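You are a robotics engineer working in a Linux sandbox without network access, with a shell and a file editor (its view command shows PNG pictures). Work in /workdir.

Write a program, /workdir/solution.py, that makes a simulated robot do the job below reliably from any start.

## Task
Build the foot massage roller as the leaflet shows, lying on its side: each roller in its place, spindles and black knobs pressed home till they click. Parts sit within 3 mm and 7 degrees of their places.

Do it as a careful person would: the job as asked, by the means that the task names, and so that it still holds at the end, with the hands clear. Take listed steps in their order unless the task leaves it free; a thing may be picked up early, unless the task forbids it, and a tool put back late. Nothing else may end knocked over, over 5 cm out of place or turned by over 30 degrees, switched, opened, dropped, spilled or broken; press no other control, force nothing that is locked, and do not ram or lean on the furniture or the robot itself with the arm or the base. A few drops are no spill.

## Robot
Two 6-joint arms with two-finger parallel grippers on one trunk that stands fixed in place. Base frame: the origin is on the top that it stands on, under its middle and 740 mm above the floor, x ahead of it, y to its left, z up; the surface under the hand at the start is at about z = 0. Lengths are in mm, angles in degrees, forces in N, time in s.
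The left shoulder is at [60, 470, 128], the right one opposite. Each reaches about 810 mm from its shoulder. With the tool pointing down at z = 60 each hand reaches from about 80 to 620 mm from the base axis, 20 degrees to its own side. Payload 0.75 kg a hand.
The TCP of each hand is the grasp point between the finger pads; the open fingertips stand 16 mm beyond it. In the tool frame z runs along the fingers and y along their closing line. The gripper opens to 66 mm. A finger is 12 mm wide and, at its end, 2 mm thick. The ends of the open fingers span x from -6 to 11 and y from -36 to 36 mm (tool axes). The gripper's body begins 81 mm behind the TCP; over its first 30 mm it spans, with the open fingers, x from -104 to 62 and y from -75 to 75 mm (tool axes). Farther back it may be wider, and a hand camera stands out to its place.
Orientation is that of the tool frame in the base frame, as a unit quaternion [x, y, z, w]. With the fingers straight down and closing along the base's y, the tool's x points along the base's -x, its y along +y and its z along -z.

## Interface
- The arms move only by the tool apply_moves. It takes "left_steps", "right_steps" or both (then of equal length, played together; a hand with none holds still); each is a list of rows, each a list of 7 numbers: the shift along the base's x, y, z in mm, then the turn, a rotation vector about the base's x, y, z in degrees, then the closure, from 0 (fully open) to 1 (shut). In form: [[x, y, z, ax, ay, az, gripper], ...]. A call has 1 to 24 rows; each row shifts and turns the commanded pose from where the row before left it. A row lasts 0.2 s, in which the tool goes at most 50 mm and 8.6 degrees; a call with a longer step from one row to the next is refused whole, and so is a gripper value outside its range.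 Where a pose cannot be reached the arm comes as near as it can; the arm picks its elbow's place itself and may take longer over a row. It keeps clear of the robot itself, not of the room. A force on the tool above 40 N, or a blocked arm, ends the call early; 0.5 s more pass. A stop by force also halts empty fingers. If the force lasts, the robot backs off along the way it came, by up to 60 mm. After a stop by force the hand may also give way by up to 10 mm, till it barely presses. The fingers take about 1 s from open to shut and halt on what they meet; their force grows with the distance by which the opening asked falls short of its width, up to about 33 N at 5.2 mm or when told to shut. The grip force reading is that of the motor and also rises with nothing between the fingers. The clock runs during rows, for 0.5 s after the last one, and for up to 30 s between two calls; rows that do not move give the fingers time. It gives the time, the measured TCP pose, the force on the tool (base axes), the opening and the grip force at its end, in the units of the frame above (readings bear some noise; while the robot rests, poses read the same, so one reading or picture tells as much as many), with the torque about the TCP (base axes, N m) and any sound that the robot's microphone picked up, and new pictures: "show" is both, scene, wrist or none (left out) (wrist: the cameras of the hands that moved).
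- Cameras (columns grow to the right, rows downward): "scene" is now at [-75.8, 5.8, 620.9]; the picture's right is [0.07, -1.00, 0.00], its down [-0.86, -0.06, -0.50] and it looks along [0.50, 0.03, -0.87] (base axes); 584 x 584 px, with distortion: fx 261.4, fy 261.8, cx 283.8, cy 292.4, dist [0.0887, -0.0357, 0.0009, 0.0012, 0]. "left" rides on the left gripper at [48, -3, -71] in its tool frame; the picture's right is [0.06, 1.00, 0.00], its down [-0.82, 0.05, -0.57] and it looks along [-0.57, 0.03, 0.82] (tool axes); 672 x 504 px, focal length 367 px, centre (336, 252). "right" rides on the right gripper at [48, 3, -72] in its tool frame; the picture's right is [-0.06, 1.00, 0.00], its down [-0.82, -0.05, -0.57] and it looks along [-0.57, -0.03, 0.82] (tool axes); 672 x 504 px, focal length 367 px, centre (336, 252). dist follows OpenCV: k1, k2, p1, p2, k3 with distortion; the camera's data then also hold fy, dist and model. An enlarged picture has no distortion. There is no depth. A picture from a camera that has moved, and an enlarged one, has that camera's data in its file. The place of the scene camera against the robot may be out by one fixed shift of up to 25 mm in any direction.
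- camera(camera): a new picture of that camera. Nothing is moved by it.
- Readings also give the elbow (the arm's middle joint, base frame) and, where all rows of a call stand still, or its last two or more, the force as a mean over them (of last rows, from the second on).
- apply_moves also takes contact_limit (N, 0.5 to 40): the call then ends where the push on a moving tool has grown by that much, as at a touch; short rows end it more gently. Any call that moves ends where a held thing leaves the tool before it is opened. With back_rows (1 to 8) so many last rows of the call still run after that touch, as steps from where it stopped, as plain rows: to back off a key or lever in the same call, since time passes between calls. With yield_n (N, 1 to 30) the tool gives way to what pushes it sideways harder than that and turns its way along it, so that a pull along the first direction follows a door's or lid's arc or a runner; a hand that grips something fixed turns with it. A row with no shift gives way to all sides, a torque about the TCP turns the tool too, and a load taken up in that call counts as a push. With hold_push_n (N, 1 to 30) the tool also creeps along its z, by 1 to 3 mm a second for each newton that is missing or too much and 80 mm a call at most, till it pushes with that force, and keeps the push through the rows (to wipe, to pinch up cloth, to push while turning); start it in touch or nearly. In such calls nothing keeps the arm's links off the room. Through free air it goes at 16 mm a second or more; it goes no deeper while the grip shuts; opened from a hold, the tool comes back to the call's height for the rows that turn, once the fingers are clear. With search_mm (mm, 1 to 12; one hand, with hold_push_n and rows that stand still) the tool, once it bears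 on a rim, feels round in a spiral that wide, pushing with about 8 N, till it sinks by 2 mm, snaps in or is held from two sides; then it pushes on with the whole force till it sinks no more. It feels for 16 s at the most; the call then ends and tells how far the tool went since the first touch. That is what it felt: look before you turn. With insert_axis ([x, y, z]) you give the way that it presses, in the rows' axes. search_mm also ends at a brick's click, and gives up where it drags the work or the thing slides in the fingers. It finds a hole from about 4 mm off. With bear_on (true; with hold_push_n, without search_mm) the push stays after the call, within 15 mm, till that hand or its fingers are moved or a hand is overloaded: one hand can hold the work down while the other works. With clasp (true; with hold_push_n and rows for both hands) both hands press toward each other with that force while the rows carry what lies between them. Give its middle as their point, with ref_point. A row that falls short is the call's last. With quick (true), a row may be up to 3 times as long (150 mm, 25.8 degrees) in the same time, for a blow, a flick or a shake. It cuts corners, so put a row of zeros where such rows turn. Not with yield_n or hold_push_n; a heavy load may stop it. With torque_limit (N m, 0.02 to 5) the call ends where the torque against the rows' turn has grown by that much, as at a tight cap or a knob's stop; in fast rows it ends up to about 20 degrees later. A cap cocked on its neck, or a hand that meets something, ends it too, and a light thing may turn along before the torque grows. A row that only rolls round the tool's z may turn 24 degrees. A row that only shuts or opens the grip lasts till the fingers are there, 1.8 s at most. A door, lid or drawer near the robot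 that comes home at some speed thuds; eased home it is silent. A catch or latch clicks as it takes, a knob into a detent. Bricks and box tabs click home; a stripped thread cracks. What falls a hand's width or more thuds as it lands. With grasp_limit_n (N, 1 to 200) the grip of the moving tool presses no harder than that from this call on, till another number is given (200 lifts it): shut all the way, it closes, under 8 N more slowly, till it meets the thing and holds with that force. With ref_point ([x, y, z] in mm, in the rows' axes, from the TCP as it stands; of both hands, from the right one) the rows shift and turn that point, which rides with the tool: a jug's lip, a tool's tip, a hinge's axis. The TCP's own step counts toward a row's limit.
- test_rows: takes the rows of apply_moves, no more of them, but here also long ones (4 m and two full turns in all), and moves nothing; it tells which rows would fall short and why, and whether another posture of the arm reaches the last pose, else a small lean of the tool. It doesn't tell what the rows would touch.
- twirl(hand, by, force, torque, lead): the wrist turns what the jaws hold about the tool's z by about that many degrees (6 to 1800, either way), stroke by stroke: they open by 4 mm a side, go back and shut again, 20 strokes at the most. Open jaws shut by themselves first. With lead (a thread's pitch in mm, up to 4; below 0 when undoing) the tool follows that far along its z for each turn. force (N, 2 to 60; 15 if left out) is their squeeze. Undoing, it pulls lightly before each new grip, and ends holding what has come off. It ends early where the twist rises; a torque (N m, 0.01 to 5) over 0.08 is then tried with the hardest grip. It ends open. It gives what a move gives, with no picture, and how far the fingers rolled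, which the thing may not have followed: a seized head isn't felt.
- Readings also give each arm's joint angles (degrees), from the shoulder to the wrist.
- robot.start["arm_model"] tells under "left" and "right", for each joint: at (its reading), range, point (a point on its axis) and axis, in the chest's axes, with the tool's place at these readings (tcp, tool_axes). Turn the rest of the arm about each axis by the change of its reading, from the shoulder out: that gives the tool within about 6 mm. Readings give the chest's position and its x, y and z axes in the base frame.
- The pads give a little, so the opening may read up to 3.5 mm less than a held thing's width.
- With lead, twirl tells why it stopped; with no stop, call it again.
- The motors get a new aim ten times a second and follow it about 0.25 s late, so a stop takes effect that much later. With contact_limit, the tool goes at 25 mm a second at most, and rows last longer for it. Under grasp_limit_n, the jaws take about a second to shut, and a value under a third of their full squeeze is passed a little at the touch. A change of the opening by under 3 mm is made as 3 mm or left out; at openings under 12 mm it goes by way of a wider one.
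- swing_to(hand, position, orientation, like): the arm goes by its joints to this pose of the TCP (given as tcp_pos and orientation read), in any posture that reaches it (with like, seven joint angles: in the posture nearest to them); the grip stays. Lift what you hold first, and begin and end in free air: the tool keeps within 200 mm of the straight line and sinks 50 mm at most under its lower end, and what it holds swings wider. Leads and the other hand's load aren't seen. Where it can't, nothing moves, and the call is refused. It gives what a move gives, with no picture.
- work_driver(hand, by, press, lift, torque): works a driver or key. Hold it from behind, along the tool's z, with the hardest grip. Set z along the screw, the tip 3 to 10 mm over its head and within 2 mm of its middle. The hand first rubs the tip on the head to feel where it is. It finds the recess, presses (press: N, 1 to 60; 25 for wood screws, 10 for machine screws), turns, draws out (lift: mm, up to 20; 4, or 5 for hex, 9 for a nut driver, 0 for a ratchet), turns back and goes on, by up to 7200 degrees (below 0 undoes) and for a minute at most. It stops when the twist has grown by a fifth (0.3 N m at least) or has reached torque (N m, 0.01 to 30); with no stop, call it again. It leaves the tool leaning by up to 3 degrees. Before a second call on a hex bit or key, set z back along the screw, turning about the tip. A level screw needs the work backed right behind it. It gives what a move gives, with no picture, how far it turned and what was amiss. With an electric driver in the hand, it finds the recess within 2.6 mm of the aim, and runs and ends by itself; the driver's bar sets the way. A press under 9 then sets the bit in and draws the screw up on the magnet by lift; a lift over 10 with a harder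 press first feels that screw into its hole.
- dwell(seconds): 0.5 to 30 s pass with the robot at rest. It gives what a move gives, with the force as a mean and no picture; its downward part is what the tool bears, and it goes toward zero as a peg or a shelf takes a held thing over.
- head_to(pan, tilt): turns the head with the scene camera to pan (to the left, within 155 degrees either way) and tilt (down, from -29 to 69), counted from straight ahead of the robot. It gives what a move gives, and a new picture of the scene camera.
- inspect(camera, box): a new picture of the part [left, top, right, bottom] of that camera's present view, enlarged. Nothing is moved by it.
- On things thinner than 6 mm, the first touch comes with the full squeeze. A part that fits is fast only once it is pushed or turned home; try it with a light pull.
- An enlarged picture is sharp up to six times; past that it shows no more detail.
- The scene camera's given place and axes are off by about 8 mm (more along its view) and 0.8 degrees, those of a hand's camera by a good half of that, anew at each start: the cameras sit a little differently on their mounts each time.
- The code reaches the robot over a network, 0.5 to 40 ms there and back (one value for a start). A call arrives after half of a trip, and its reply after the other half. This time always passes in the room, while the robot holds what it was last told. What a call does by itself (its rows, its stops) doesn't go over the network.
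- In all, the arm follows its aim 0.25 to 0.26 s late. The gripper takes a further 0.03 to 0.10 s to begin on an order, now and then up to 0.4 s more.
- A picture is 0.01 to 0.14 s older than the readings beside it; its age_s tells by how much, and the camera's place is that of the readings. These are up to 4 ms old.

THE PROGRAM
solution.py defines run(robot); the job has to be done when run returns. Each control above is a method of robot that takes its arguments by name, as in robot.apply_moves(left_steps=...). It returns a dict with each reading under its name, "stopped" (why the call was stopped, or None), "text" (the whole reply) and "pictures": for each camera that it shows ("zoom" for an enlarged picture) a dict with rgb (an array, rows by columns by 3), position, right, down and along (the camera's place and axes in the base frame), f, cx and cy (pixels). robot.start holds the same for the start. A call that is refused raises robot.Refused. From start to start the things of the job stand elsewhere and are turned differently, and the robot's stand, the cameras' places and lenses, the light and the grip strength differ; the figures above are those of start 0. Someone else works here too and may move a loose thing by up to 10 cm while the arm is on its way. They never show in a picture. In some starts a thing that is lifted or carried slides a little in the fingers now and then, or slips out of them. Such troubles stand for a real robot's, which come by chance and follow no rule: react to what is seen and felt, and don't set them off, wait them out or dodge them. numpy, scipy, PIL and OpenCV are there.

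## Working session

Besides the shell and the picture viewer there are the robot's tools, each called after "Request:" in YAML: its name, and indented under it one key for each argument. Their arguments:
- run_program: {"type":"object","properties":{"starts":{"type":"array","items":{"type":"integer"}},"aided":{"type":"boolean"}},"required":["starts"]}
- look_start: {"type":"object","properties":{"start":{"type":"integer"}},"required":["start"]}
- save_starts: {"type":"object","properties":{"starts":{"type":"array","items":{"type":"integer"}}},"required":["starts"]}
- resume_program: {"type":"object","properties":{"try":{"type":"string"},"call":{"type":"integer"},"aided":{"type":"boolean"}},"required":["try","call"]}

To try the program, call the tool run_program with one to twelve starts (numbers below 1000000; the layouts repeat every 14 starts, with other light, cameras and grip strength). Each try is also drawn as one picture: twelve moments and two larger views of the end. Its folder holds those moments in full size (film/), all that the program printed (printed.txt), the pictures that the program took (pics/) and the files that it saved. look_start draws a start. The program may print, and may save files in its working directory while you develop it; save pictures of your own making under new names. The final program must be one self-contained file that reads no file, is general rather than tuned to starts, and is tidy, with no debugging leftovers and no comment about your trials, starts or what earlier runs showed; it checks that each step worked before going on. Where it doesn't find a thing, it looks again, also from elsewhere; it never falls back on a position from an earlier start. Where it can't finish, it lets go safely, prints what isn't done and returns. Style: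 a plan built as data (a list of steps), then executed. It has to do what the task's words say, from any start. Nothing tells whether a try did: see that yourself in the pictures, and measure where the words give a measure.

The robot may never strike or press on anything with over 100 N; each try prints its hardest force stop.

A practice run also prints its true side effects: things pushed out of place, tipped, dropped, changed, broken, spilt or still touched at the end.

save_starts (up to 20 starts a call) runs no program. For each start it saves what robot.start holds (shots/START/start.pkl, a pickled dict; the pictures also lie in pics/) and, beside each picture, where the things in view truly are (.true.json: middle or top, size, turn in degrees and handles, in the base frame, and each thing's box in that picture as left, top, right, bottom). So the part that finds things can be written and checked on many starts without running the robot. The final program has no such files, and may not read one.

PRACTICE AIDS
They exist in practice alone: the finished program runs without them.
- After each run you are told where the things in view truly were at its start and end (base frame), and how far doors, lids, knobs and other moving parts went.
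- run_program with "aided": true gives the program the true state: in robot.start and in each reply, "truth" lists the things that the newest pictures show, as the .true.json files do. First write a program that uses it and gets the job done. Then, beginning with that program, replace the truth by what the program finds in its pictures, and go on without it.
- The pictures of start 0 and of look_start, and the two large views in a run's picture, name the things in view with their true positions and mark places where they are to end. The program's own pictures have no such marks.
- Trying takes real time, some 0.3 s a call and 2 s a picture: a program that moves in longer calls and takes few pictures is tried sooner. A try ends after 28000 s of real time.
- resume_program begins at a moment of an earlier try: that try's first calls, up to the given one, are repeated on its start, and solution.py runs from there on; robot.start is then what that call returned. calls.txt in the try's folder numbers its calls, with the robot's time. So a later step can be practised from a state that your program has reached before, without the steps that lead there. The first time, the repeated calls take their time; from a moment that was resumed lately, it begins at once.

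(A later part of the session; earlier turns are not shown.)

Request:
run_program:
  starts: [126,127,128,129,130,131,132,133,134,135,136,137]

```text
start 126: the program ran to its end; ended at 1504 s after 987 calls; force stops 0; side effects: none; picture: runs/052_start126/film.png
truly, at the start (base frame, mm): dark cheek middle [242.0, 9.0, 8.0], turned -96.0 degrees; pale cheek middle [130.0, 3.0, 7.0], turned -86.0 degrees; ball roller middle [153.0, 159.0, 18.0], turned -69.0 degrees; ribbed roller middle [81.0, 200.0, 18.0], turned -96.0 degrees; ball roller middle [183.0, 381.0, 18.0], turned -92.0 degrees; ribbed roller middle [235.0, -130.0, 18.0], turned -108.0 degrees; studded roller middle [55.0, 262.0, 18.0], turned -114.0 degrees; ribbed roller middle [248.0, 188.0, 18.0], turned -68.0 degrees; spool roller middle [99.0, -160.0, 27.0], turned -112.0 degrees; spool roller middle [127.0, -300.0, 27.0], turned -117.0 degrees; studded roller middle [-15.0, -129.0, 18.0], turned -88.0 degrees; ball roller middle [251.0, -198.0, 18.0], turned -98.0 degrees; studded roller middle [183.0, -234.0, 18.0], turned -85.0 degrees; wooden spindle middle [349.0, 325.0, 78.0], turned -94.0 degrees; end knob middle [352.0, -105.0, 10.0], turned -111.0 degrees; wooden spindle middle [346.0, 281.0, 78.0], turned -94.0 degrees
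truly, at the end (base frame, mm): dark cheek middle [239.0, 10.0, 8.0], turned -95.0 degrees; pale cheek middle [238.0, 10.0, 131.0], turned -95.0 degrees; ball roller middle [249.0, 84.0, 34.0], turned -55.0 degrees; ribbed roller middle [249.0, 85.0, 70.0], turned -21.0 degrees; ball roller middle [248.0, 84.0, 106.0], turned -46.0 degrees; ribbed roller middle [249.0, 34.0, 106.0], turned -144.0 degrees; studded roller middle [250.0, 35.0, 70.0], turned -35.0 degrees; ribbed roller middle [250.0, 34.0, 34.0], turned -139.0 degrees; spool roller middle [246.0, -15.0, 97.0], turned -162.0 degrees; spool roller middle [246.0, -15.0, 43.0], turned -85.0 degrees; studded roller middle [237.0, -65.0, 106.0], turned -112.0 degrees; ball roller middle [237.0, -64.0, 70.0], turned -72.0 degrees; studded roller middle [236.0, -65.0, 34.0], turned -44.0 degrees; wooden spindle middle [237.0, -65.0, 76.0], turned -102.0 degrees; end knob middle [250.0, 34.0, 148.0], turned -139.0 degrees; wooden spindle middle [246.0, -15.0, 76.0], turned -74.0 degrees
The foot massage roller is built.

start 127: the program ran to its end; ended at 1524 s after 1034 calls; force stops 0; side effects: none; picture: runs/052_start127/film.png
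truly, at the start (base frame, mm): dark cheek middle [234.0, -5.0, 8.0], turned -96.0 degrees; pale cheek middle [97.0, 17.0, 7.0], turned -93.0 degrees; ball roller middle [110.0, 186.0, 18.0], turned -108.0 degrees; ribbed roller middle [207.0, 135.0, 18.0], turned -69.0 degrees; ball roller middle [122.0, 342.0, 18.0], turned -106.0 degrees; ribbed roller middle [232.0, -159.0, 18.0], turned -125.0 degrees; studded roller middle [133.0, 274.0, 18.0], turned -88.0 degrees; ribbed roller middle [209.0, 206.0, 18.0], turned -101.0 degrees; spool roller middle [96.0, -164.0, 27.0], turned -81.0 degrees; spool roller middle [17.0, -277.0, 27.0], turned -117.0 degrees; studded roller middle [10.0, -111.0, 18.0], turned -114.0 degrees; ball roller middle [190.0, -235.0, 18.0], turned -101.0 degrees; studded roller middle [181.0, -322.0, 18.0], turned -88.0 degrees; wooden spindle middle [299.0, 300.0, 78.0], turned -80.0 degrees; end knob middle [368.0, -61.0, 10.0], turned -115.0 degrees; wooden spindle middle [306.0, 257.0, 78.0], turned -80.0 degrees
truly, at the end (base frame, mm): dark cheek middle [232.0, -8.0, 8.0], turned -97.0 degrees; pale cheek middle [232.0, -8.0, 131.0], turned -97.0 degrees; ball roller middle [245.0, 66.0, 34.0], turned -77.0 degrees; ribbed roller middle [246.0, 67.0, 70.0], turned -36.0 degrees; ball roller middle [245.0, 67.0, 106.0], turned 4.0 degrees; ribbed roller middle [245.0, 16.0, 106.0], turned -171.0 degrees; studded roller middle [244.0, 16.0, 70.0], turned -153.0 degrees; ribbed roller middle [243.0, 17.0, 34.0], turned -175.0 degrees; spool roller middle [237.0, -33.0, 43.0], turned -166.0 degrees; spool roller middle [238.0, -33.0, 97.0], turned 148.0 degrees; studded roller middle [226.0, -83.0, 106.0], turned -156.0 degrees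; ball roller middle [226.0, -83.0, 70.0], turned -94.0 degrees; studded roller middle [226.0, -82.0, 34.0], turned -123.0 degrees; end knob middle [245.0, 66.0, 148.0], turned -141.0 degrees; wooden spindle middle [238.0, -34.0, 76.0], turned -70.0 degrees; end knob middle [238.0, -34.0, 148.0], turned -30.0 degrees
the pale cheek: the pale cheek slipped out of the fingers
The foot massage roller is built.

start 128: the program ran to its end; ended at 1464 s after 953 calls; force stops 0; side effects: none; picture: runs/052_start128/film.png
truly, at the start (base frame, mm): dark cheek middle [198.0, 13.0, 8.0], turned -83.0 degrees; pale cheek middle [107.0, 42.0, 7.0], turned -86.0 degrees; ball roller middle [279.0, 300.0, 18.0], turned -83.0 degrees; ribbed roller middle [113.0, 208.0, 18.0], turned -92.0 degrees; ball roller middle [22.0, 303.0, 18.0], turned -117.0 degrees; ribbed roller middle [222.0, -154.0, 18.0], turned -80.0 degrees; studded roller middle [170.0, 279.0, 18.0], turned -99.0 degrees; ribbed roller middle [211.0, 157.0, 18.0], turned -67.0 degrees; spool roller middle [156.0, -137.0, 27.0], turned -83.0 degrees; spool roller middle [130.0, -323.0, 27.0], turned -114.0 degrees; studded roller middle [73.0, -242.0, 18.0], turned -89.0 degrees; ball roller middle [240.0, -224.0, 18.0], turned -72.0 degrees; studded roller middle [227.0, -342.0, 18.0], turned -82.0 degrees; wooden spindle middle [361.0, 348.0, 78.0], turned -92.0 degrees; end knob middle [339.0, -48.0, 10.0], turned -85.0 degrees; wooden spindle middle [360.0, 304.0, 78.0], turned -92.0 degrees
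truly, at the end (base frame, mm): dark cheek middle [196.0, 12.0, 8.0], turned -84.0 degrees; pale cheek middle [195.0, 12.0, 131.0], turned -84.0 degrees; ball roller middle [191.0, 86.0, 34.0], turned -124.0 degrees; ribbed roller middle [202.0, 38.0, 34.0], turned -23.0 degrees; ribbed roller middle [201.0, 37.0, 106.0], turned -111.0 degrees; studded roller middle [202.0, 37.0, 70.0], turned -101.0 degrees; ribbed roller middle [192.0, 86.0, 70.0], turned -166.0 degrees; spool roller middle [207.0, -12.0, 43.0], turned -100.0 degrees; spool roller middle [206.0, -13.0, 97.0], turned 159.0 degrees; studded roller middle [207.0, -62.0, 106.0], turned -143.0 degrees; ball roller middle [206.0, -62.0, 70.0], turned -44.0 degrees; studded roller middle [206.0, -63.0, 34.0], turned -53.0 degrees; wooden spindle middle [207.0, -63.0, 76.0], turned -123.0 degrees; end knob middle [192.0, 87.0, 148.0], turned -110.0 degrees; wooden spindle middle [207.0, -12.0, 76.0], turned -131.0 degrees; end knob middle [202.0, 37.0, 148.0], turned -95.0 degrees
the ribbed roller of layer 1 on spindle 2: the ribbed roller does not lie as it was seen
The foot massage roller is built.

start 129: the program ran to its end; ended at 1370 s after 925 calls; force stops 0; side effects: none; picture: runs/052_start129/film.png
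truly, at the start (base frame, mm): dark cheek middle [234.0, 12.0, 8.0], turned -101.0 degrees; pale cheek middle [107.0, -9.0, 7.0], turned -90.0 degrees; ball roller middle [187.0, 201.0, 18.0], turned -66.0 degrees; ribbed roller middle [85.0, 186.0, 18.0], turned -112.0 degrees; ball roller middle [231.0, 357.0, 18.0], turned -76.0 degrees; ribbed roller middle [185.0, -156.0, 18.0], turned -82.0 degrees; studded roller middle [187.0, 280.0, 18.0], turned -112.0 degrees; ribbed roller middle [264.0, 161.0, 18.0], turned -69.0 degrees; spool roller middle [69.0, -153.0, 27.0], turned -62.0 degrees; spool roller middle [41.0, -253.0, 27.0], turned -57.0 degrees; studded roller middle [147.0, -235.0, 18.0], turned -97.0 degrees; ball roller middle [244.0, -216.0, 18.0], turned -75.0 degrees; studded roller middle [201.0, -299.0, 18.0], turned -93.0 degrees; wooden spindle middle [338.0, 345.0, 78.0], turned -92.0 degrees; end knob middle [327.0, -132.0, 10.0], turned -96.0 degrees; wooden spindle middle [337.0, 301.0, 78.0], turned -92.0 degrees
truly, at the end (base frame, mm): dark cheek middle [236.0, 11.0, 8.0], turned -104.0 degrees; pale cheek middle [236.0, 11.0, 131.0], turned -104.0 degrees; ball roller middle [256.0, 83.0, 34.0], turned -110.0 degrees; ribbed roller middle [257.0, 83.0, 70.0], turned -69.0 degrees; ball roller middle [258.0, 83.0, 106.0], turned -152.0 degrees; ribbed roller middle [249.0, 33.0, 106.0], turned -151.0 degrees; studded roller middle [250.0, 33.0, 70.0], turned -174.0 degrees; ribbed roller middle [250.0, 33.0, 34.0], turned 118.0 degrees; spool roller middle [239.0, -16.0, 43.0], turned -163.0 degrees; spool roller middle [238.0, -16.0, 97.0], turned -169.0 degrees; studded roller middle [221.0, -63.0, 34.0], turned -118.0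 degrees; ball roller middle [222.0, -63.0, 70.0], turned -61.0 degrees; studded roller middle [221.0, -63.0, 106.0], turned -92.0 degrees; wooden spindle middle [222.0, -63.0, 76.0], turned -112.0 degrees; end knob middle [257.0, 83.0, 148.0], turned -147.0 degrees; wooden spindle middle [238.0, -15.0, 76.0], turned -91.0 degrees
The foot massage roller is built.

start 130: the program ran to its end; ended at 1692 s after 1128 calls; force stops 0; side effects: none; picture: runs/052_start130/film.png
truly, at the start (base frame, mm): dark cheek middle [124.0, 24.0, 8.0], turned 92.0 degrees; pale cheek middle [292.0, -45.0, 7.0], turned 90.0 degrees; ball roller middle [170.0, -227.0, 18.0], turned 66.0 degrees; ribbed roller middle [191.0, -50.0, 18.0], turned 82.0 degrees; ball roller middle [170.0, -301.0, 18.0], turned 121.0 degrees; ribbed roller middle [200.0, 80.0, 18.0], turned 68.0 degrees; studded roller middle [256.0, -254.0, 18.0], turned 87.0 degrees; ribbed roller middle [148.0, -126.0, 18.0], turned 96.0 degrees; spool roller middle [276.0, 178.0, 27.0], turned 116.0 degrees; spool roller middle [198.0, 361.0, 27.0], turned 75.0 degrees; studded roller middle [340.0, 234.0, 18.0], turned 92.0 degrees; ball roller middle [172.0, 183.0, 18.0], turned 84.0 degrees; studded roller middle [100.0, 326.0, 18.0], turned 87.0 degrees; wooden spindle middle [76.0, -274.0, 78.0], turned 104.0 degrees; end knob middle [19.0, 177.0, 10.0], turned 86.0 degrees; wooden spindle middle [65.0, -231.0, 78.0], turned 104.0 degrees
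truly, at the end (base frame, mm): dark cheek middle [269.0, -2.0, 8.0], turned 76.0 degrees; pale cheek middle [269.0, -3.0, 131.0], turned 76.0 degrees; ball roller middle [247.0, -75.0, 34.0], turned 109.0 degrees; ribbed roller middle [255.0, -25.0, 34.0], turned 18.0 degrees; ball roller middle [247.0, -73.0, 106.0], turned 142.0 degrees; ribbed roller middle [254.0, -25.0, 106.0], turned 49.0 degrees; studded roller middle [254.0, -25.0, 70.0], turned 108.0 degrees; ribbed roller middle [247.0, -74.0, 70.0], turned 72.0 degrees; spool roller middle [267.0, 24.0, 43.0], turned 32.0 degrees; spool roller middle [267.0, 25.0, 97.0], turned -12.0 degrees; studded roller middle [283.0, 72.0, 34.0], turned -47.0 degrees; ball roller middle [284.0, 72.0, 70.0], turned 44.0 degrees; studded roller middle [283.0, 72.0, 106.0], turned -170.0 degrees; end knob middle [284.0, 71.0, 148.0], turned 150.0 degrees; end knob middle [254.0, -24.0, 148.0], turned 147.0 degrees; end knob middle [247.0, -74.0, 148.0], turned 162.0 degrees
the ribbed roller of layer 2 on spindle 1: the ribbed roller does not lie as it was seen
The foot massage roller is built.

start 131: the program ran to its end; ended at 1508 s after 1005 calls; force stops 0; side effects: none; picture: runs/052_start131/film.png
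truly, at the start (base frame, mm): dark cheek middle [225.0, -6.0, 8.0], turned -79.0 degrees; pale cheek middle [102.0, -75.0, 7.0], turned -87.0 degrees; ball roller middle [196.0, 312.0, 18.0], turned -117.0 degrees; ribbed roller middle [43.0, 124.0, 18.0], turned -71.0 degrees; ball roller middle [194.0, 214.0, 18.0], turned -95.0 degrees; ribbed roller middle [194.0, -163.0, 18.0], turned -81.0 degrees; studded roller middle [21.0, 246.0, 18.0], turned -104.0 degrees; ribbed roller middle [126.0, 188.0, 18.0], turned -75.0 degrees; spool roller middle [29.0, -111.0, 27.0], turned -79.0 degrees; spool roller middle [222.0, -355.0, 27.0], turned -114.0 degrees; studded roller middle [57.0, -229.0, 18.0], turned -99.0 degrees; ball roller middle [187.0, -238.0, 18.0], turned -80.0 degrees; studded roller middle [206.0, -296.0, 18.0], turned -72.0 degrees; wooden spindle middle [330.0, 307.0, 78.0], turned -105.0 degrees; end knob middle [253.0, -191.0, 10.0], turned -76.0 degrees; wooden spindle middle [318.0, 265.0, 78.0], turned -105.0 degrees
truly, at the end (base frame, mm): dark cheek middle [221.0, -3.0, 8.0], turned -79.0 degrees; pale cheek middle [221.0, -4.0, 131.0], turned -79.0 degrees; ribbed roller middle [224.0, 23.0, 106.0], turned -67.0 degrees; ball roller middle [211.0, 71.0, 34.0], turned -86.0 degrees; ribbed roller middle [210.0, 70.0, 70.0], turned -118.0 degrees; studded roller middle [238.0, -76.0, 106.0], turned -30.0 degrees; ribbed roller middle [225.0, 23.0, 34.0], turned 21.0 degrees; spool roller middle [234.0, -26.0, 97.0], turned -140.0 degrees; spool roller middle [234.0, -26.0, 43.0], turned -68.0 degrees; studded roller middle [225.0, 23.0, 70.0], turned -164.0 degrees; ball roller middle [238.0, -76.0, 70.0], turned -40.0 degrees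; studded roller middle [238.0, -77.0, 34.0], turned -87.0 degrees; end knob middle [234.0, -26.0, 148.0], turned 1.0 degrees; wooden spindle middle [234.0, -26.0, 76.0], turned -98.0 degrees; end knob middle [238.0, -76.0, 148.0], turned -93.0 degrees; end knob middle [210.0, 71.0, 148.0], turned -113.0 degrees
The foot massage roller is built.

start 132: the program ran to its end; ended at 1395 s after 958 calls; force stops 0; side effects: none; picture: runs/052_start132/film.png
truly, at the start (base frame, mm): dark cheek middle [268.0, 44.0, 8.0], turned -94.0 degrees; pale cheek middle [161.0, 43.0, 7.0], turned -102.0 degrees; ball roller middle [217.0, 285.0, 18.0], turned -105.0 degrees; ribbed roller middle [66.0, 182.0, 18.0], turned -115.0 degrees; ball roller middle [23.0, 298.0, 18.0], turned -107.0 degrees; ribbed roller middle [235.0, -138.0, 18.0], turned -108.0 degrees; studded roller middle [138.0, 263.0, 18.0], turned -63.0 degrees; ribbed roller middle [180.0, 200.0, 18.0], turned -97.0 degrees; spool roller middle [8.0, -95.0, 27.0], turned -64.0 degrees; spool roller middle [156.0, -309.0, 27.0], turned -106.0 degrees; studded roller middle [126.0, -106.0, 18.0], turned -61.0 degrees; ball roller middle [205.0, -202.0, 18.0], turned -92.0 degrees; studded roller middle [105.0, -231.0, 18.0], turned -53.0 degrees; wooden spindle middle [322.0, 372.0, 78.0], turned -103.0 degrees; end knob middle [311.0, -87.0, 10.0], turned -96.0 degrees; wooden spindle middle [312.0, 329.0, 78.0], turned -103.0 degrees
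truly, at the end (base frame, mm): dark cheek middle [268.0, 48.0, 8.0], turned -94.0 degrees; pale cheek middle [269.0, 48.0, 131.0], turned -94.0 degrees; ball roller middle [278.0, 123.0, 34.0], turned -146.0 degrees; ribbed roller middle [277.0, 123.0, 70.0], turned -65.0 degrees; ball roller middle [277.0, 122.0, 106.0], turned -5.0 degrees; ribbed roller middle [279.0, 71.0, 106.0], turned -161.0 degrees; studded roller middle [278.0, 72.0, 70.0], turned -105.0 degrees; ribbed roller middle [278.0, 72.0, 34.0], turned -135.0 degrees; spool roller middle [274.0, 22.0, 97.0], turned -89.0 degrees; spool roller middle [274.0, 22.0, 43.0], turned 132.0 degrees; studded roller middle [266.0, -27.0, 34.0], turned -77.0 degrees; ball roller middle [267.0, -27.0, 70.0], turned -14.0 degrees; studded roller middle [266.0, -28.0, 106.0], turned -136.0 degrees; wooden spindle middle [266.0, -27.0, 76.0], turned -83.0 degrees; end knob middle [279.0, 72.0, 148.0], turned -144.0 degrees; end knob middle [275.0, 22.0, 148.0], turned -17.0 degrees
The foot massage roller is built.

start 133: the program ran to its end; ended at 1711 s after 1053 calls; force stops 0; side effects: none; picture: runs/052_start133/film.png
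truly, at the start (base frame, mm): dark cheek middle [209.0, -1.0, 8.0], turned -81.0 degrees; pale cheek middle [101.0, 18.0, 7.0], turned -91.0 degrees; ball roller middle [205.0, 254.0, 18.0], turned -116.0 degrees; ribbed roller middle [64.0, 176.0, 18.0], turned -95.0 degrees; ball roller middle [30.0, 260.0, 18.0], turned -122.0 degrees; ribbed roller middle [126.0, -155.0, 18.0], turned -88.0 degrees; studded roller middle [166.0, 328.0, 18.0], turned -107.0 degrees; ribbed roller middle [211.0, 171.0, 18.0], turned -75.0 degrees; spool roller middle [27.0, -100.0, 27.0], turned -102.0 degrees; spool roller middle [-2.0, -276.0, 27.0], turned -124.0 degrees; studded roller middle [52.0, -192.0, 18.0], turned -96.0 degrees; ball roller middle [224.0, -216.0, 18.0], turned -106.0 degrees; studded roller middle [353.0, -258.0, 18.0], turned -65.0 degrees; wooden spindle middle [343.0, 213.0, 78.0], turned -107.0 degrees; end knob middle [304.0, -37.0, 10.0], turned -82.0 degrees; wooden spindle middle [330.0, 171.0, 78.0], turned -107.0 degrees
truly, at the end (base frame, mm): dark cheek middle [212.0, 1.0, 8.0], turned -82.0 degrees; pale cheek middle [211.0, 0.0, 131.0], turned -82.0 degrees; ball roller middle [204.0, 76.0, 34.0], turned -124.0 degrees; ribbed roller middle [204.0, 75.0, 70.0], turned -64.0 degrees; ball roller middle [205.0, 76.0, 106.0], turned -55.0 degrees; ribbed roller middle [216.0, 26.0, 106.0], turned -147.0 degrees; studded roller middle [216.0, 26.0, 70.0], turned -128.0 degrees; ribbed roller middle [217.0, 27.0, 34.0], turned -114.0 degrees; spool roller middle [224.0, -23.0, 43.0], turned -178.0 degrees; spool roller middle [224.0, -23.0, 97.0], turned 134.0 degrees; studded roller middle [226.0, -73.0, 106.0], turned -144.0 degrees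; ball roller middle [227.0, -72.0, 70.0], turned -68.0 degrees; studded roller middle [226.0, -73.0, 34.0], turned -30.0 degrees; end knob middle [226.0, -73.0, 148.0], turned -108.0 degrees; end knob middle [204.0, 76.0, 148.0], turned -82.0 degrees; end knob middle [224.0, -23.0, 148.0], turned -11.0 degrees
spindle 4: the spindle does not lie as it was seen
spindle 4: the spindle does not lie as it was seen
spindle 3: the spindle does not lie as it was seen
spindle 3: the spindle does not lie as it was seen
spindle 3: the spindle does not lie as it was seen
spindle 3: no way is found to move the spindle
knob 4: the knob does not lie as it was seen
knob 4: the knob does not lie as it was seen
The foot massage roller is built.

start 134: the program ran to its end; ended at 1420 s after 944 calls; force stops 0; side effects: none; picture: runs/052_start134/film.png
truly, at the start (base frame, mm): dark cheek middle [268.0, 9.0, 8.0], turned -85.0 degrees; pale cheek middle [120.0, 44.0, 7.0], turned -84.0 degrees; ball roller middle [189.0, 253.0, 18.0], turned -98.0 degrees; ribbed roller middle [125.0, 189.0, 18.0], turned -97.0 degrees; ball roller middle [124.0, 348.0, 18.0], turned -73.0 degrees; ribbed roller middle [205.0, -148.0, 18.0], turned -113.0 degrees; studded roller middle [85.0, 280.0, 18.0], turned -81.0 degrees; ribbed roller middle [194.0, 188.0, 18.0], turned -105.0 degrees; spool roller middle [96.0, -119.0, 27.0], turned -69.0 degrees; spool roller middle [122.0, -337.0, 27.0], turned -59.0 degrees; studded roller middle [27.0, -198.0, 18.0], turned -101.0 degrees; ball roller middle [184.0, -235.0, 18.0], turned -86.0 degrees; studded roller middle [215.0, -317.0, 18.0], turned -66.0 degrees; wooden spindle middle [342.0, 303.0, 78.0], turned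 -117.0 degrees; end knob middle [202.0, -48.0, 10.0], turned -67.0 degrees; wooden spindle middle [322.0, 263.0, 78.0], turned -117.0 degrees
truly, at the end (base frame, mm): dark cheek middle [265.0, 12.0, 8.0], turned -86.0 degrees; pale cheek middle [264.0, 12.0, 131.0], turned -86.0 degrees; ball roller middle [263.0, 87.0, 34.0], turned -88.0 degrees; ribbed roller middle [263.0, 87.0, 70.0], turned 15.0 degrees; ball roller middle [263.0, 87.0, 106.0], turned 18.0 degrees; ribbed roller middle [270.0, 37.0, 106.0], turned -162.0 degrees; studded roller middle [271.0, 38.0, 70.0], turned 7.0 degrees; ribbed roller middle [271.0, 38.0, 34.0], turned 179.0 degrees; spool roller middle [275.0, -13.0, 43.0], turned -141.0 degrees; spool roller middle [275.0, -12.0, 97.0], turned -157.0 degrees; studded roller middle [274.0, -62.0, 106.0], turned -161.0 degrees; ball roller middle [274.0, -62.0, 70.0], turned -63.0 degrees; studded roller middle [274.0, -62.0, 34.0], turned -78.0 degrees; end knob middle [262.0, 87.0, 148.0], turned -121.0 degrees; wooden spindle middle [275.0, -12.0, 76.0], turned -95.0 degrees; end knob middle [271.0, 38.0, 148.0], turned -139.0 degrees
The foot massage roller is built.

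start 135: the program ran to its end; ended at 1507 s after 1004 calls; force stops 0; side effects: none; picture: runs/052_start135/film.png
truly, at the start (base frame, mm): dark cheek middle [228.0, 16.0, 8.0], turned -85.0 degrees; pale cheek middle [102.0, -19.0, 7.0], turned -93.0 degrees; ball roller middle [225.0, 256.0, 18.0], turned -118.0 degrees; ribbed roller middle [131.0, 204.0, 18.0], turned -86.0 degrees; ball roller middle [35.0, 324.0, 18.0], turned -81.0 degrees; ribbed roller middle [250.0, -160.0, 18.0], turned -98.0 degrees; studded roller middle [23.0, 197.0, 18.0], turned -105.0 degrees; ribbed roller middle [99.0, 125.0, 18.0], turned -125.0 degrees; spool roller middle [72.0, -163.0, 27.0], turned -76.0 degrees; spool roller middle [52.0, -271.0, 27.0], turned -124.0 degrees; studded roller middle [134.0, -194.0, 18.0], turned -114.0 degrees; ball roller middle [249.0, -231.0, 18.0], turned -86.0 degrees; studded roller middle [148.0, -336.0, 18.0], turned -114.0 degrees; wooden spindle middle [329.0, 299.0, 78.0], turned -94.0 degrees; end knob middle [333.0, -34.0, 10.0], turned -80.0 degrees; wooden spindle middle [326.0, 255.0, 78.0], turned -94.0 degrees
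truly, at the end (base frame, mm): dark cheek middle [226.0, 7.0, 8.0], turned -85.0 degrees; pale cheek middle [225.0, 7.0, 131.0], turned -85.0 degrees; ball roller middle [224.0, 83.0, 34.0], turned 134.0 degrees; ribbed roller middle [233.0, 33.0, 34.0], turned -33.0 degrees; ribbed roller middle [232.0, 32.0, 106.0], turned -134.0 degrees; studded roller middle [235.0, -67.0, 106.0], turned -37.0 degrees; ribbed roller middle [224.0, 82.0, 70.0], turned -94.0 degrees; spool roller middle [236.0, -18.0, 97.0], turned -136.0 degrees; spool roller middle [236.0, -17.0, 43.0], turned 157.0 degrees; studded roller middle [236.0, -67.0, 34.0], turned -124.0 degrees; ball roller middle [236.0, -67.0, 70.0], turned -55.0 degrees; studded roller middle [232.0, 33.0, 70.0], turned 161.0 degrees; end knob middle [236.0, -67.0, 148.0], turned -115.0 degrees; wooden spindle middle [237.0, -17.0, 76.0], turned -86.0 degrees; end knob middle [237.0, -17.0, 148.0], turned -77.0 degrees; end knob middle [224.0, 82.0, 148.0], turned 21.0 degrees
the ball roller of layer 1 on spindle 1: the ball roller does not lie as it was seen
The foot massage roller is built.

start 136: the program ran to its end; ended at 1365 s after 911 calls; force stops 0; side effects: none; picture: runs/052_start136/film.png
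truly, at the start (base frame, mm): dark cheek middle [214.0, 143.0, 8.0], turned -122.0 degrees; pale cheek middle [89.0, 149.0, 7.0], turned -88.0 degrees; ball roller middle [199.0, 380.0, 18.0], turned -72.0 degrees; ribbed roller middle [131.0, 289.0, 18.0], turned -90.0 degrees; ball roller middle [227.0, 466.0, 18.0], turned -76.0 degrees; ribbed roller middle [191.0, -44.0, 18.0], turned -69.0 degrees; studded roller middle [64.0, 301.0, 18.0], turned -66.0 degrees; ribbed roller middle [216.0, 291.0, 18.0], turned -67.0 degrees; spool roller middle [97.0, -11.0, 27.0], turned -96.0 degrees; spool roller middle [90.0, -225.0, 27.0], turned -55.0 degrees; studded roller middle [24.0, -102.0, 18.0], turned -112.0 degrees; ball roller middle [219.0, -120.0, 18.0], turned -71.0 degrees; studded roller middle [107.0, -92.0, 18.0], turned -125.0 degrees; wooden spindle middle [361.0, 454.0, 78.0], turned -90.0 degrees; end knob middle [345.0, 71.0, 10.0], turned -109.0 degrees; wooden spindle middle [361.0, 410.0, 78.0], turned -90.0 degrees
truly, at the end (base frame, mm): dark cheek middle [204.0, 150.0, 8.0], turned -116.0 degrees; pale cheek middle [204.0, 150.0, 131.0], turned -116.0 degrees; ball roller middle [240.0, 216.0, 106.0], turned 104.0 degrees; ball roller middle [175.0, 81.0, 70.0], turned 142.0 degrees; ribbed roller middle [240.0, 216.0, 70.0], turned -39.0 degrees; studded roller middle [223.0, 168.0, 70.0], turned 41.0 degrees; ribbed roller middle [222.0, 169.0, 34.0], turned -128.0 degrees; spool roller middle [200.0, 124.0, 97.0], turned -148.0 degrees; spool roller middle [201.0, 124.0, 43.0], turned -97.0 degrees; ball roller middle [240.0, 216.0, 34.0], turned -74.0 degrees; studded roller middle [176.0, 80.0, 34.0], turned -158.0 degrees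; end knob middle [240.0, 216.0, 148.0], turned -124.0 degrees; end knob middle [223.0, 169.0, 148.0], turned -137.0 degrees; end knob middle [175.0, 81.0, 148.0], turned -81.0 degrees; end knob middle [201.0, 124.0, 148.0], turned -69.0 degrees; spindle rack middle [358.0, 389.0, 20.0], turned -90.0 degrees
The foot massage roller is built.

start 137: the program ran to its end; ended at 1694 s after 1091 calls; force stops 0; side effects: none; picture: runs/052_start137/film.png
truly, at the start (base frame, mm): dark cheek middle [186.0, -20.0, 8.0], turned -103.0 degrees; pale cheek middle [90.0, -25.0, 7.0], turned -90.0 degrees; ball roller middle [201.0, 245.0, 18.0], turned -75.0 degrees; ribbed roller middle [90.0, 162.0, 18.0], turned -95.0 degrees; ball roller middle [31.0, 291.0, 18.0], turned -117.0 degrees; ribbed roller middle [288.0, -88.0, 18.0], turned -91.0 degrees; studded roller middle [122.0, 242.0, 18.0], turned -125.0 degrees; ribbed roller middle [211.0, 142.0, 18.0], turned -81.0 degrees; spool roller middle [17.0, -95.0, 27.0], turned -84.0 degrees; spool roller middle [18.0, -313.0, 27.0], turned -81.0 degrees; studded roller middle [-7.0, -198.0, 18.0], turned -115.0 degrees; ball roller middle [243.0, -259.0, 18.0], turned -63.0 degrees; studded roller middle [122.0, -301.0, 18.0], turned -74.0 degrees; wooden spindle middle [298.0, 210.0, 78.0], turned -73.0 degrees; end knob middle [386.0, -147.0, 10.0], turned -90.0 degrees; wooden spindle middle [310.0, 168.0, 78.0], turned -73.0 degrees
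truly, at the end (base frame, mm): dark cheek middle [186.0, -23.0, 8.0], turned -102.0 degrees; pale cheek middle [186.0, -24.0, 131.0], turned -102.0 degrees; ball roller middle [206.0, 50.0, 34.0], turned -86.0 degrees; ribbed roller middle [199.0, -1.0, 106.0], turned -32.0 degrees; ball roller middle [205.0, 50.0, 106.0], turned -31.0 degrees; ribbed roller middle [200.0, -1.0, 34.0], turned -4.0 degrees; studded roller middle [199.0, 0.0, 70.0], turned -90.0 degrees; ribbed roller middle [205.0, 49.0, 70.0], turned -93.0 degrees; spool roller middle [188.0, -49.0, 43.0], turned -88.0 degrees; spool roller middle [190.0, -49.0, 97.0], turned -130.0 degrees; studded roller middle [174.0, -97.0, 106.0], turned -177.0 degrees; ball roller middle [174.0, -98.0, 70.0], turned -82.0 degrees; studded roller middle [174.0, -98.0, 34.0], turned -102.0 degrees; end knob middle [205.0, 49.0, 148.0], turned -93.0 degrees; wooden spindle middle [189.0, -49.0, 76.0], turned -104.0 degrees; end knob middle [174.0, -97.0, 148.0], turned -163.0 degrees
laying out the parts: the fingers do not get round the pale cheek
laying out the parts: the fingers do not get round the pale cheek
the spool roller of layer 1 on spindle 3: the spool roller does not lie as it was seen
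The foot massage roller is built.
```

```bash
cd /workdir/dev; grep -v "settled\|dip \|wiggle" /workdir/runs/052_start133/trace.txt | grep -B4 "SETBACK" | grep -v "STEP\|^--" | cut -c1-180 | head -50; echo; grep -B9 "SETBACK the fing" /workdir/runs/052_start137/trace.txt | cut -c1-170
```

```text
 110   253   move spindle [342.4 226.5  78. ] left tilt20 J[-30.9   2.  117.1 -24.2  52.3  73.4] -> dark cheek [222.1 -73.9   5.5]
 114   281     spot spindle e0.92 c0.70 s1.00 d[ -3.1 -11.3  -0.1][0.1 0.4 0. ]
 116   284     spot spindle e0.96 c0.69 s1.00 d[ 0.2 -0.9 -0. ][-0.3 -0.1  0. ]
 116   284   SETBACK the spindle does not lie as it was seen
 121   292   move spindle [342.3 226.5  78. ] left tilt20 J[-30.9   2.  117.1 -24.2  52.3  73.4] -> dark cheek [222.1 -73.9   5.5]
 125   304     spot spindle e0.94 c0.70 s1.00 d[ -3.  -11.2   0.2][0.3 0.4 0. ]
 128   309     spot spindle e0.94 c0.67 s1.00 d[ 0.4 -0.7 -0.2][-0.3 -0.1  0. ]
 128   309   SETBACK the spindle does not lie as it was seen
 182   390   survey 21 missing {} lying [] cheek [209.3  -1.2   0.1] pieces 1
 182   390   move spindle [316.6 141.9  78. ] left tilt10 J[-48.    9.4  99.8 -11.   63.5  57.2] -> dark cheek [218.2 -25.    5.6]
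 186   403     spot spindle e0.79 c0.75 s1.00 d[ -3.3 -12.8  -0.2][-0.8  0.5  0. ]
 186   403   SETBACK the spindle does not lie as it was seen
 190   409   survey 21 missing {} lying [] cheek [209.3  -1.2   0.1] pieces 1
 190   409   move spindle [316.6 141.9  78. ] left tilt10 J[-48.    9.4  99.9 -11.   63.4  57.2] -> dark cheek [218.2 -25.    5.6]
 194   421     spot spindle e0.83 c0.77 s1.00 d[ -3.2 -14.   -0. ][-1.6  0.6  0. ]
 194   421   SETBACK the spindle does not lie as it was seen
 230   498   look_around spindle [(array([258.9, 242.8,   5. ]), np.False_)]
 230   498   move spindle [258.9 242.8   5. ] LYING left tilt75 J[ -46.8   -0.3  136.7  -10.8   27.5 -159.3] -> None [287.7 376.9   5. ]
 235   518     spot spindle e0.07 c-0.00 s0.87 d[ 0.4 -0.2  0. ][-0.  -0.   0.1]
 235   518   SETBACK the spindle does not lie as it was seen
 240   530   survey 20 missing {'spindle': 1} lying [] cheek [209.3  -1.2   0.1] pieces 1
 245   543   look_around spindle [(array([370.2, 172.9,   5. ]), np.False_)]
 245   543   SETBACK no way is found to move the spindle
 980  1596   survey 3 missing {} lying [] cheek [212.3   1.6   0.3] pieces 19
 980  1596   move knob [302.8 -36.5   9.5] right tilt30 J[ 46.8  34.2  85.2  38.   64.2 -97.7] -> dark cheek [223.7 -72.6 139.8]
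 985  1606     spot knob e0.78 c0.72 s1.00 d[-27.6 -58.3   0.6][-0.   0.1 -0. ]
 985  1606   SETBACK the knob does not lie as it was seen
 990  1614   survey 3 missing {} lying [] cheek [212.4   1.6   0.3] pieces 19
 990  1614   move knob [302.8 -36.5   9.5] right tilt30 J[ 46.8  34.2  85.2  38.   64.2 -97.7] -> dark cheek [223.9 -72.6 139.8]
 995  1623     spot knob e0.02 c0.00 s1.00 d[-0.6  0.2  0.1][ 0.  0. -0.]
 995  1623   SETBACK the knob does not lie as it was seen

  95   229    lowered miss[ 0.6 -0.5  0.6  0.2  0.2  0.2] F2.9 J[ 46.9  34.7  85.7  50.9  54.7 -96.3]
 103   241   survey 22 missing {} lying [] cheek [195.7 -21.9  -0. ] pieces 0
 103   241 STEP laying out the parts (cpu 92 mem 221)
 103   241   move pale cheek [ 99.9 -25.9   6.9] left tilt48 J[-74.3  19.4 123.  -95.1  29.1 123.6] -> None [351.9 359.2   0. ]
 108   270     spot pale cheek e0.92 c0.64 s0.99 d[-0.  -0.1 -1.7][-0.1 -0.1  0.1]
 110   274      settled[-1.9  0.  -0.7  0.1  0.1 -0.2] F-5.6
 111   274     spot pale cheek e0.88 c0.64 s0.95 d[ 0.4  0.2 -0.2][-0.   0.1  0.1]
 117   281      settled[-0.8 -2.7 -0.6 -0.  -0.   0.2] F3.2
 131   293      settled[-1.7 -2.9 -3.2  0.1  0.1  0.2] F2.5
 131   293   SETBACK the fingers do not get round the pale cheek
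 137   303   survey 22 missing {} lying [] cheek [195.7 -21.9  -0. ] pieces 0
 137   303 STEP laying out the parts (cpu 113 mem 221)
 137   303   move pale cheek [ 99.9 -25.9   6.9] left tilt48 J[-74.3  19.4 123.  -95.1  29.1 123.6] -> None [340.1 371.8   0. ]
 142   336     spot pale cheek e0.93 c0.63 s0.99 d[ 0.2 -0.1 -1.8][-0.1 -0.1  0.1]
 144   340      settled[-0.8  0.3 -0.   0.   0.3  0.2] F-5.1
 145   340     spot pale cheek e0.88 c0.66 s0.95 d[ 0.3  0.3 -0.1][0.  0.1 0. ]
 147   342      settled[ 0.1 -1.2 -0.1  0.2 -0.2  0.5] F2.6
 161   356      settled[-1.1 -1.4 -3.3  0.4 -0.1  0.6] F1.3
 161   356   SETBACK the fingers do not get round the pale cheek
```

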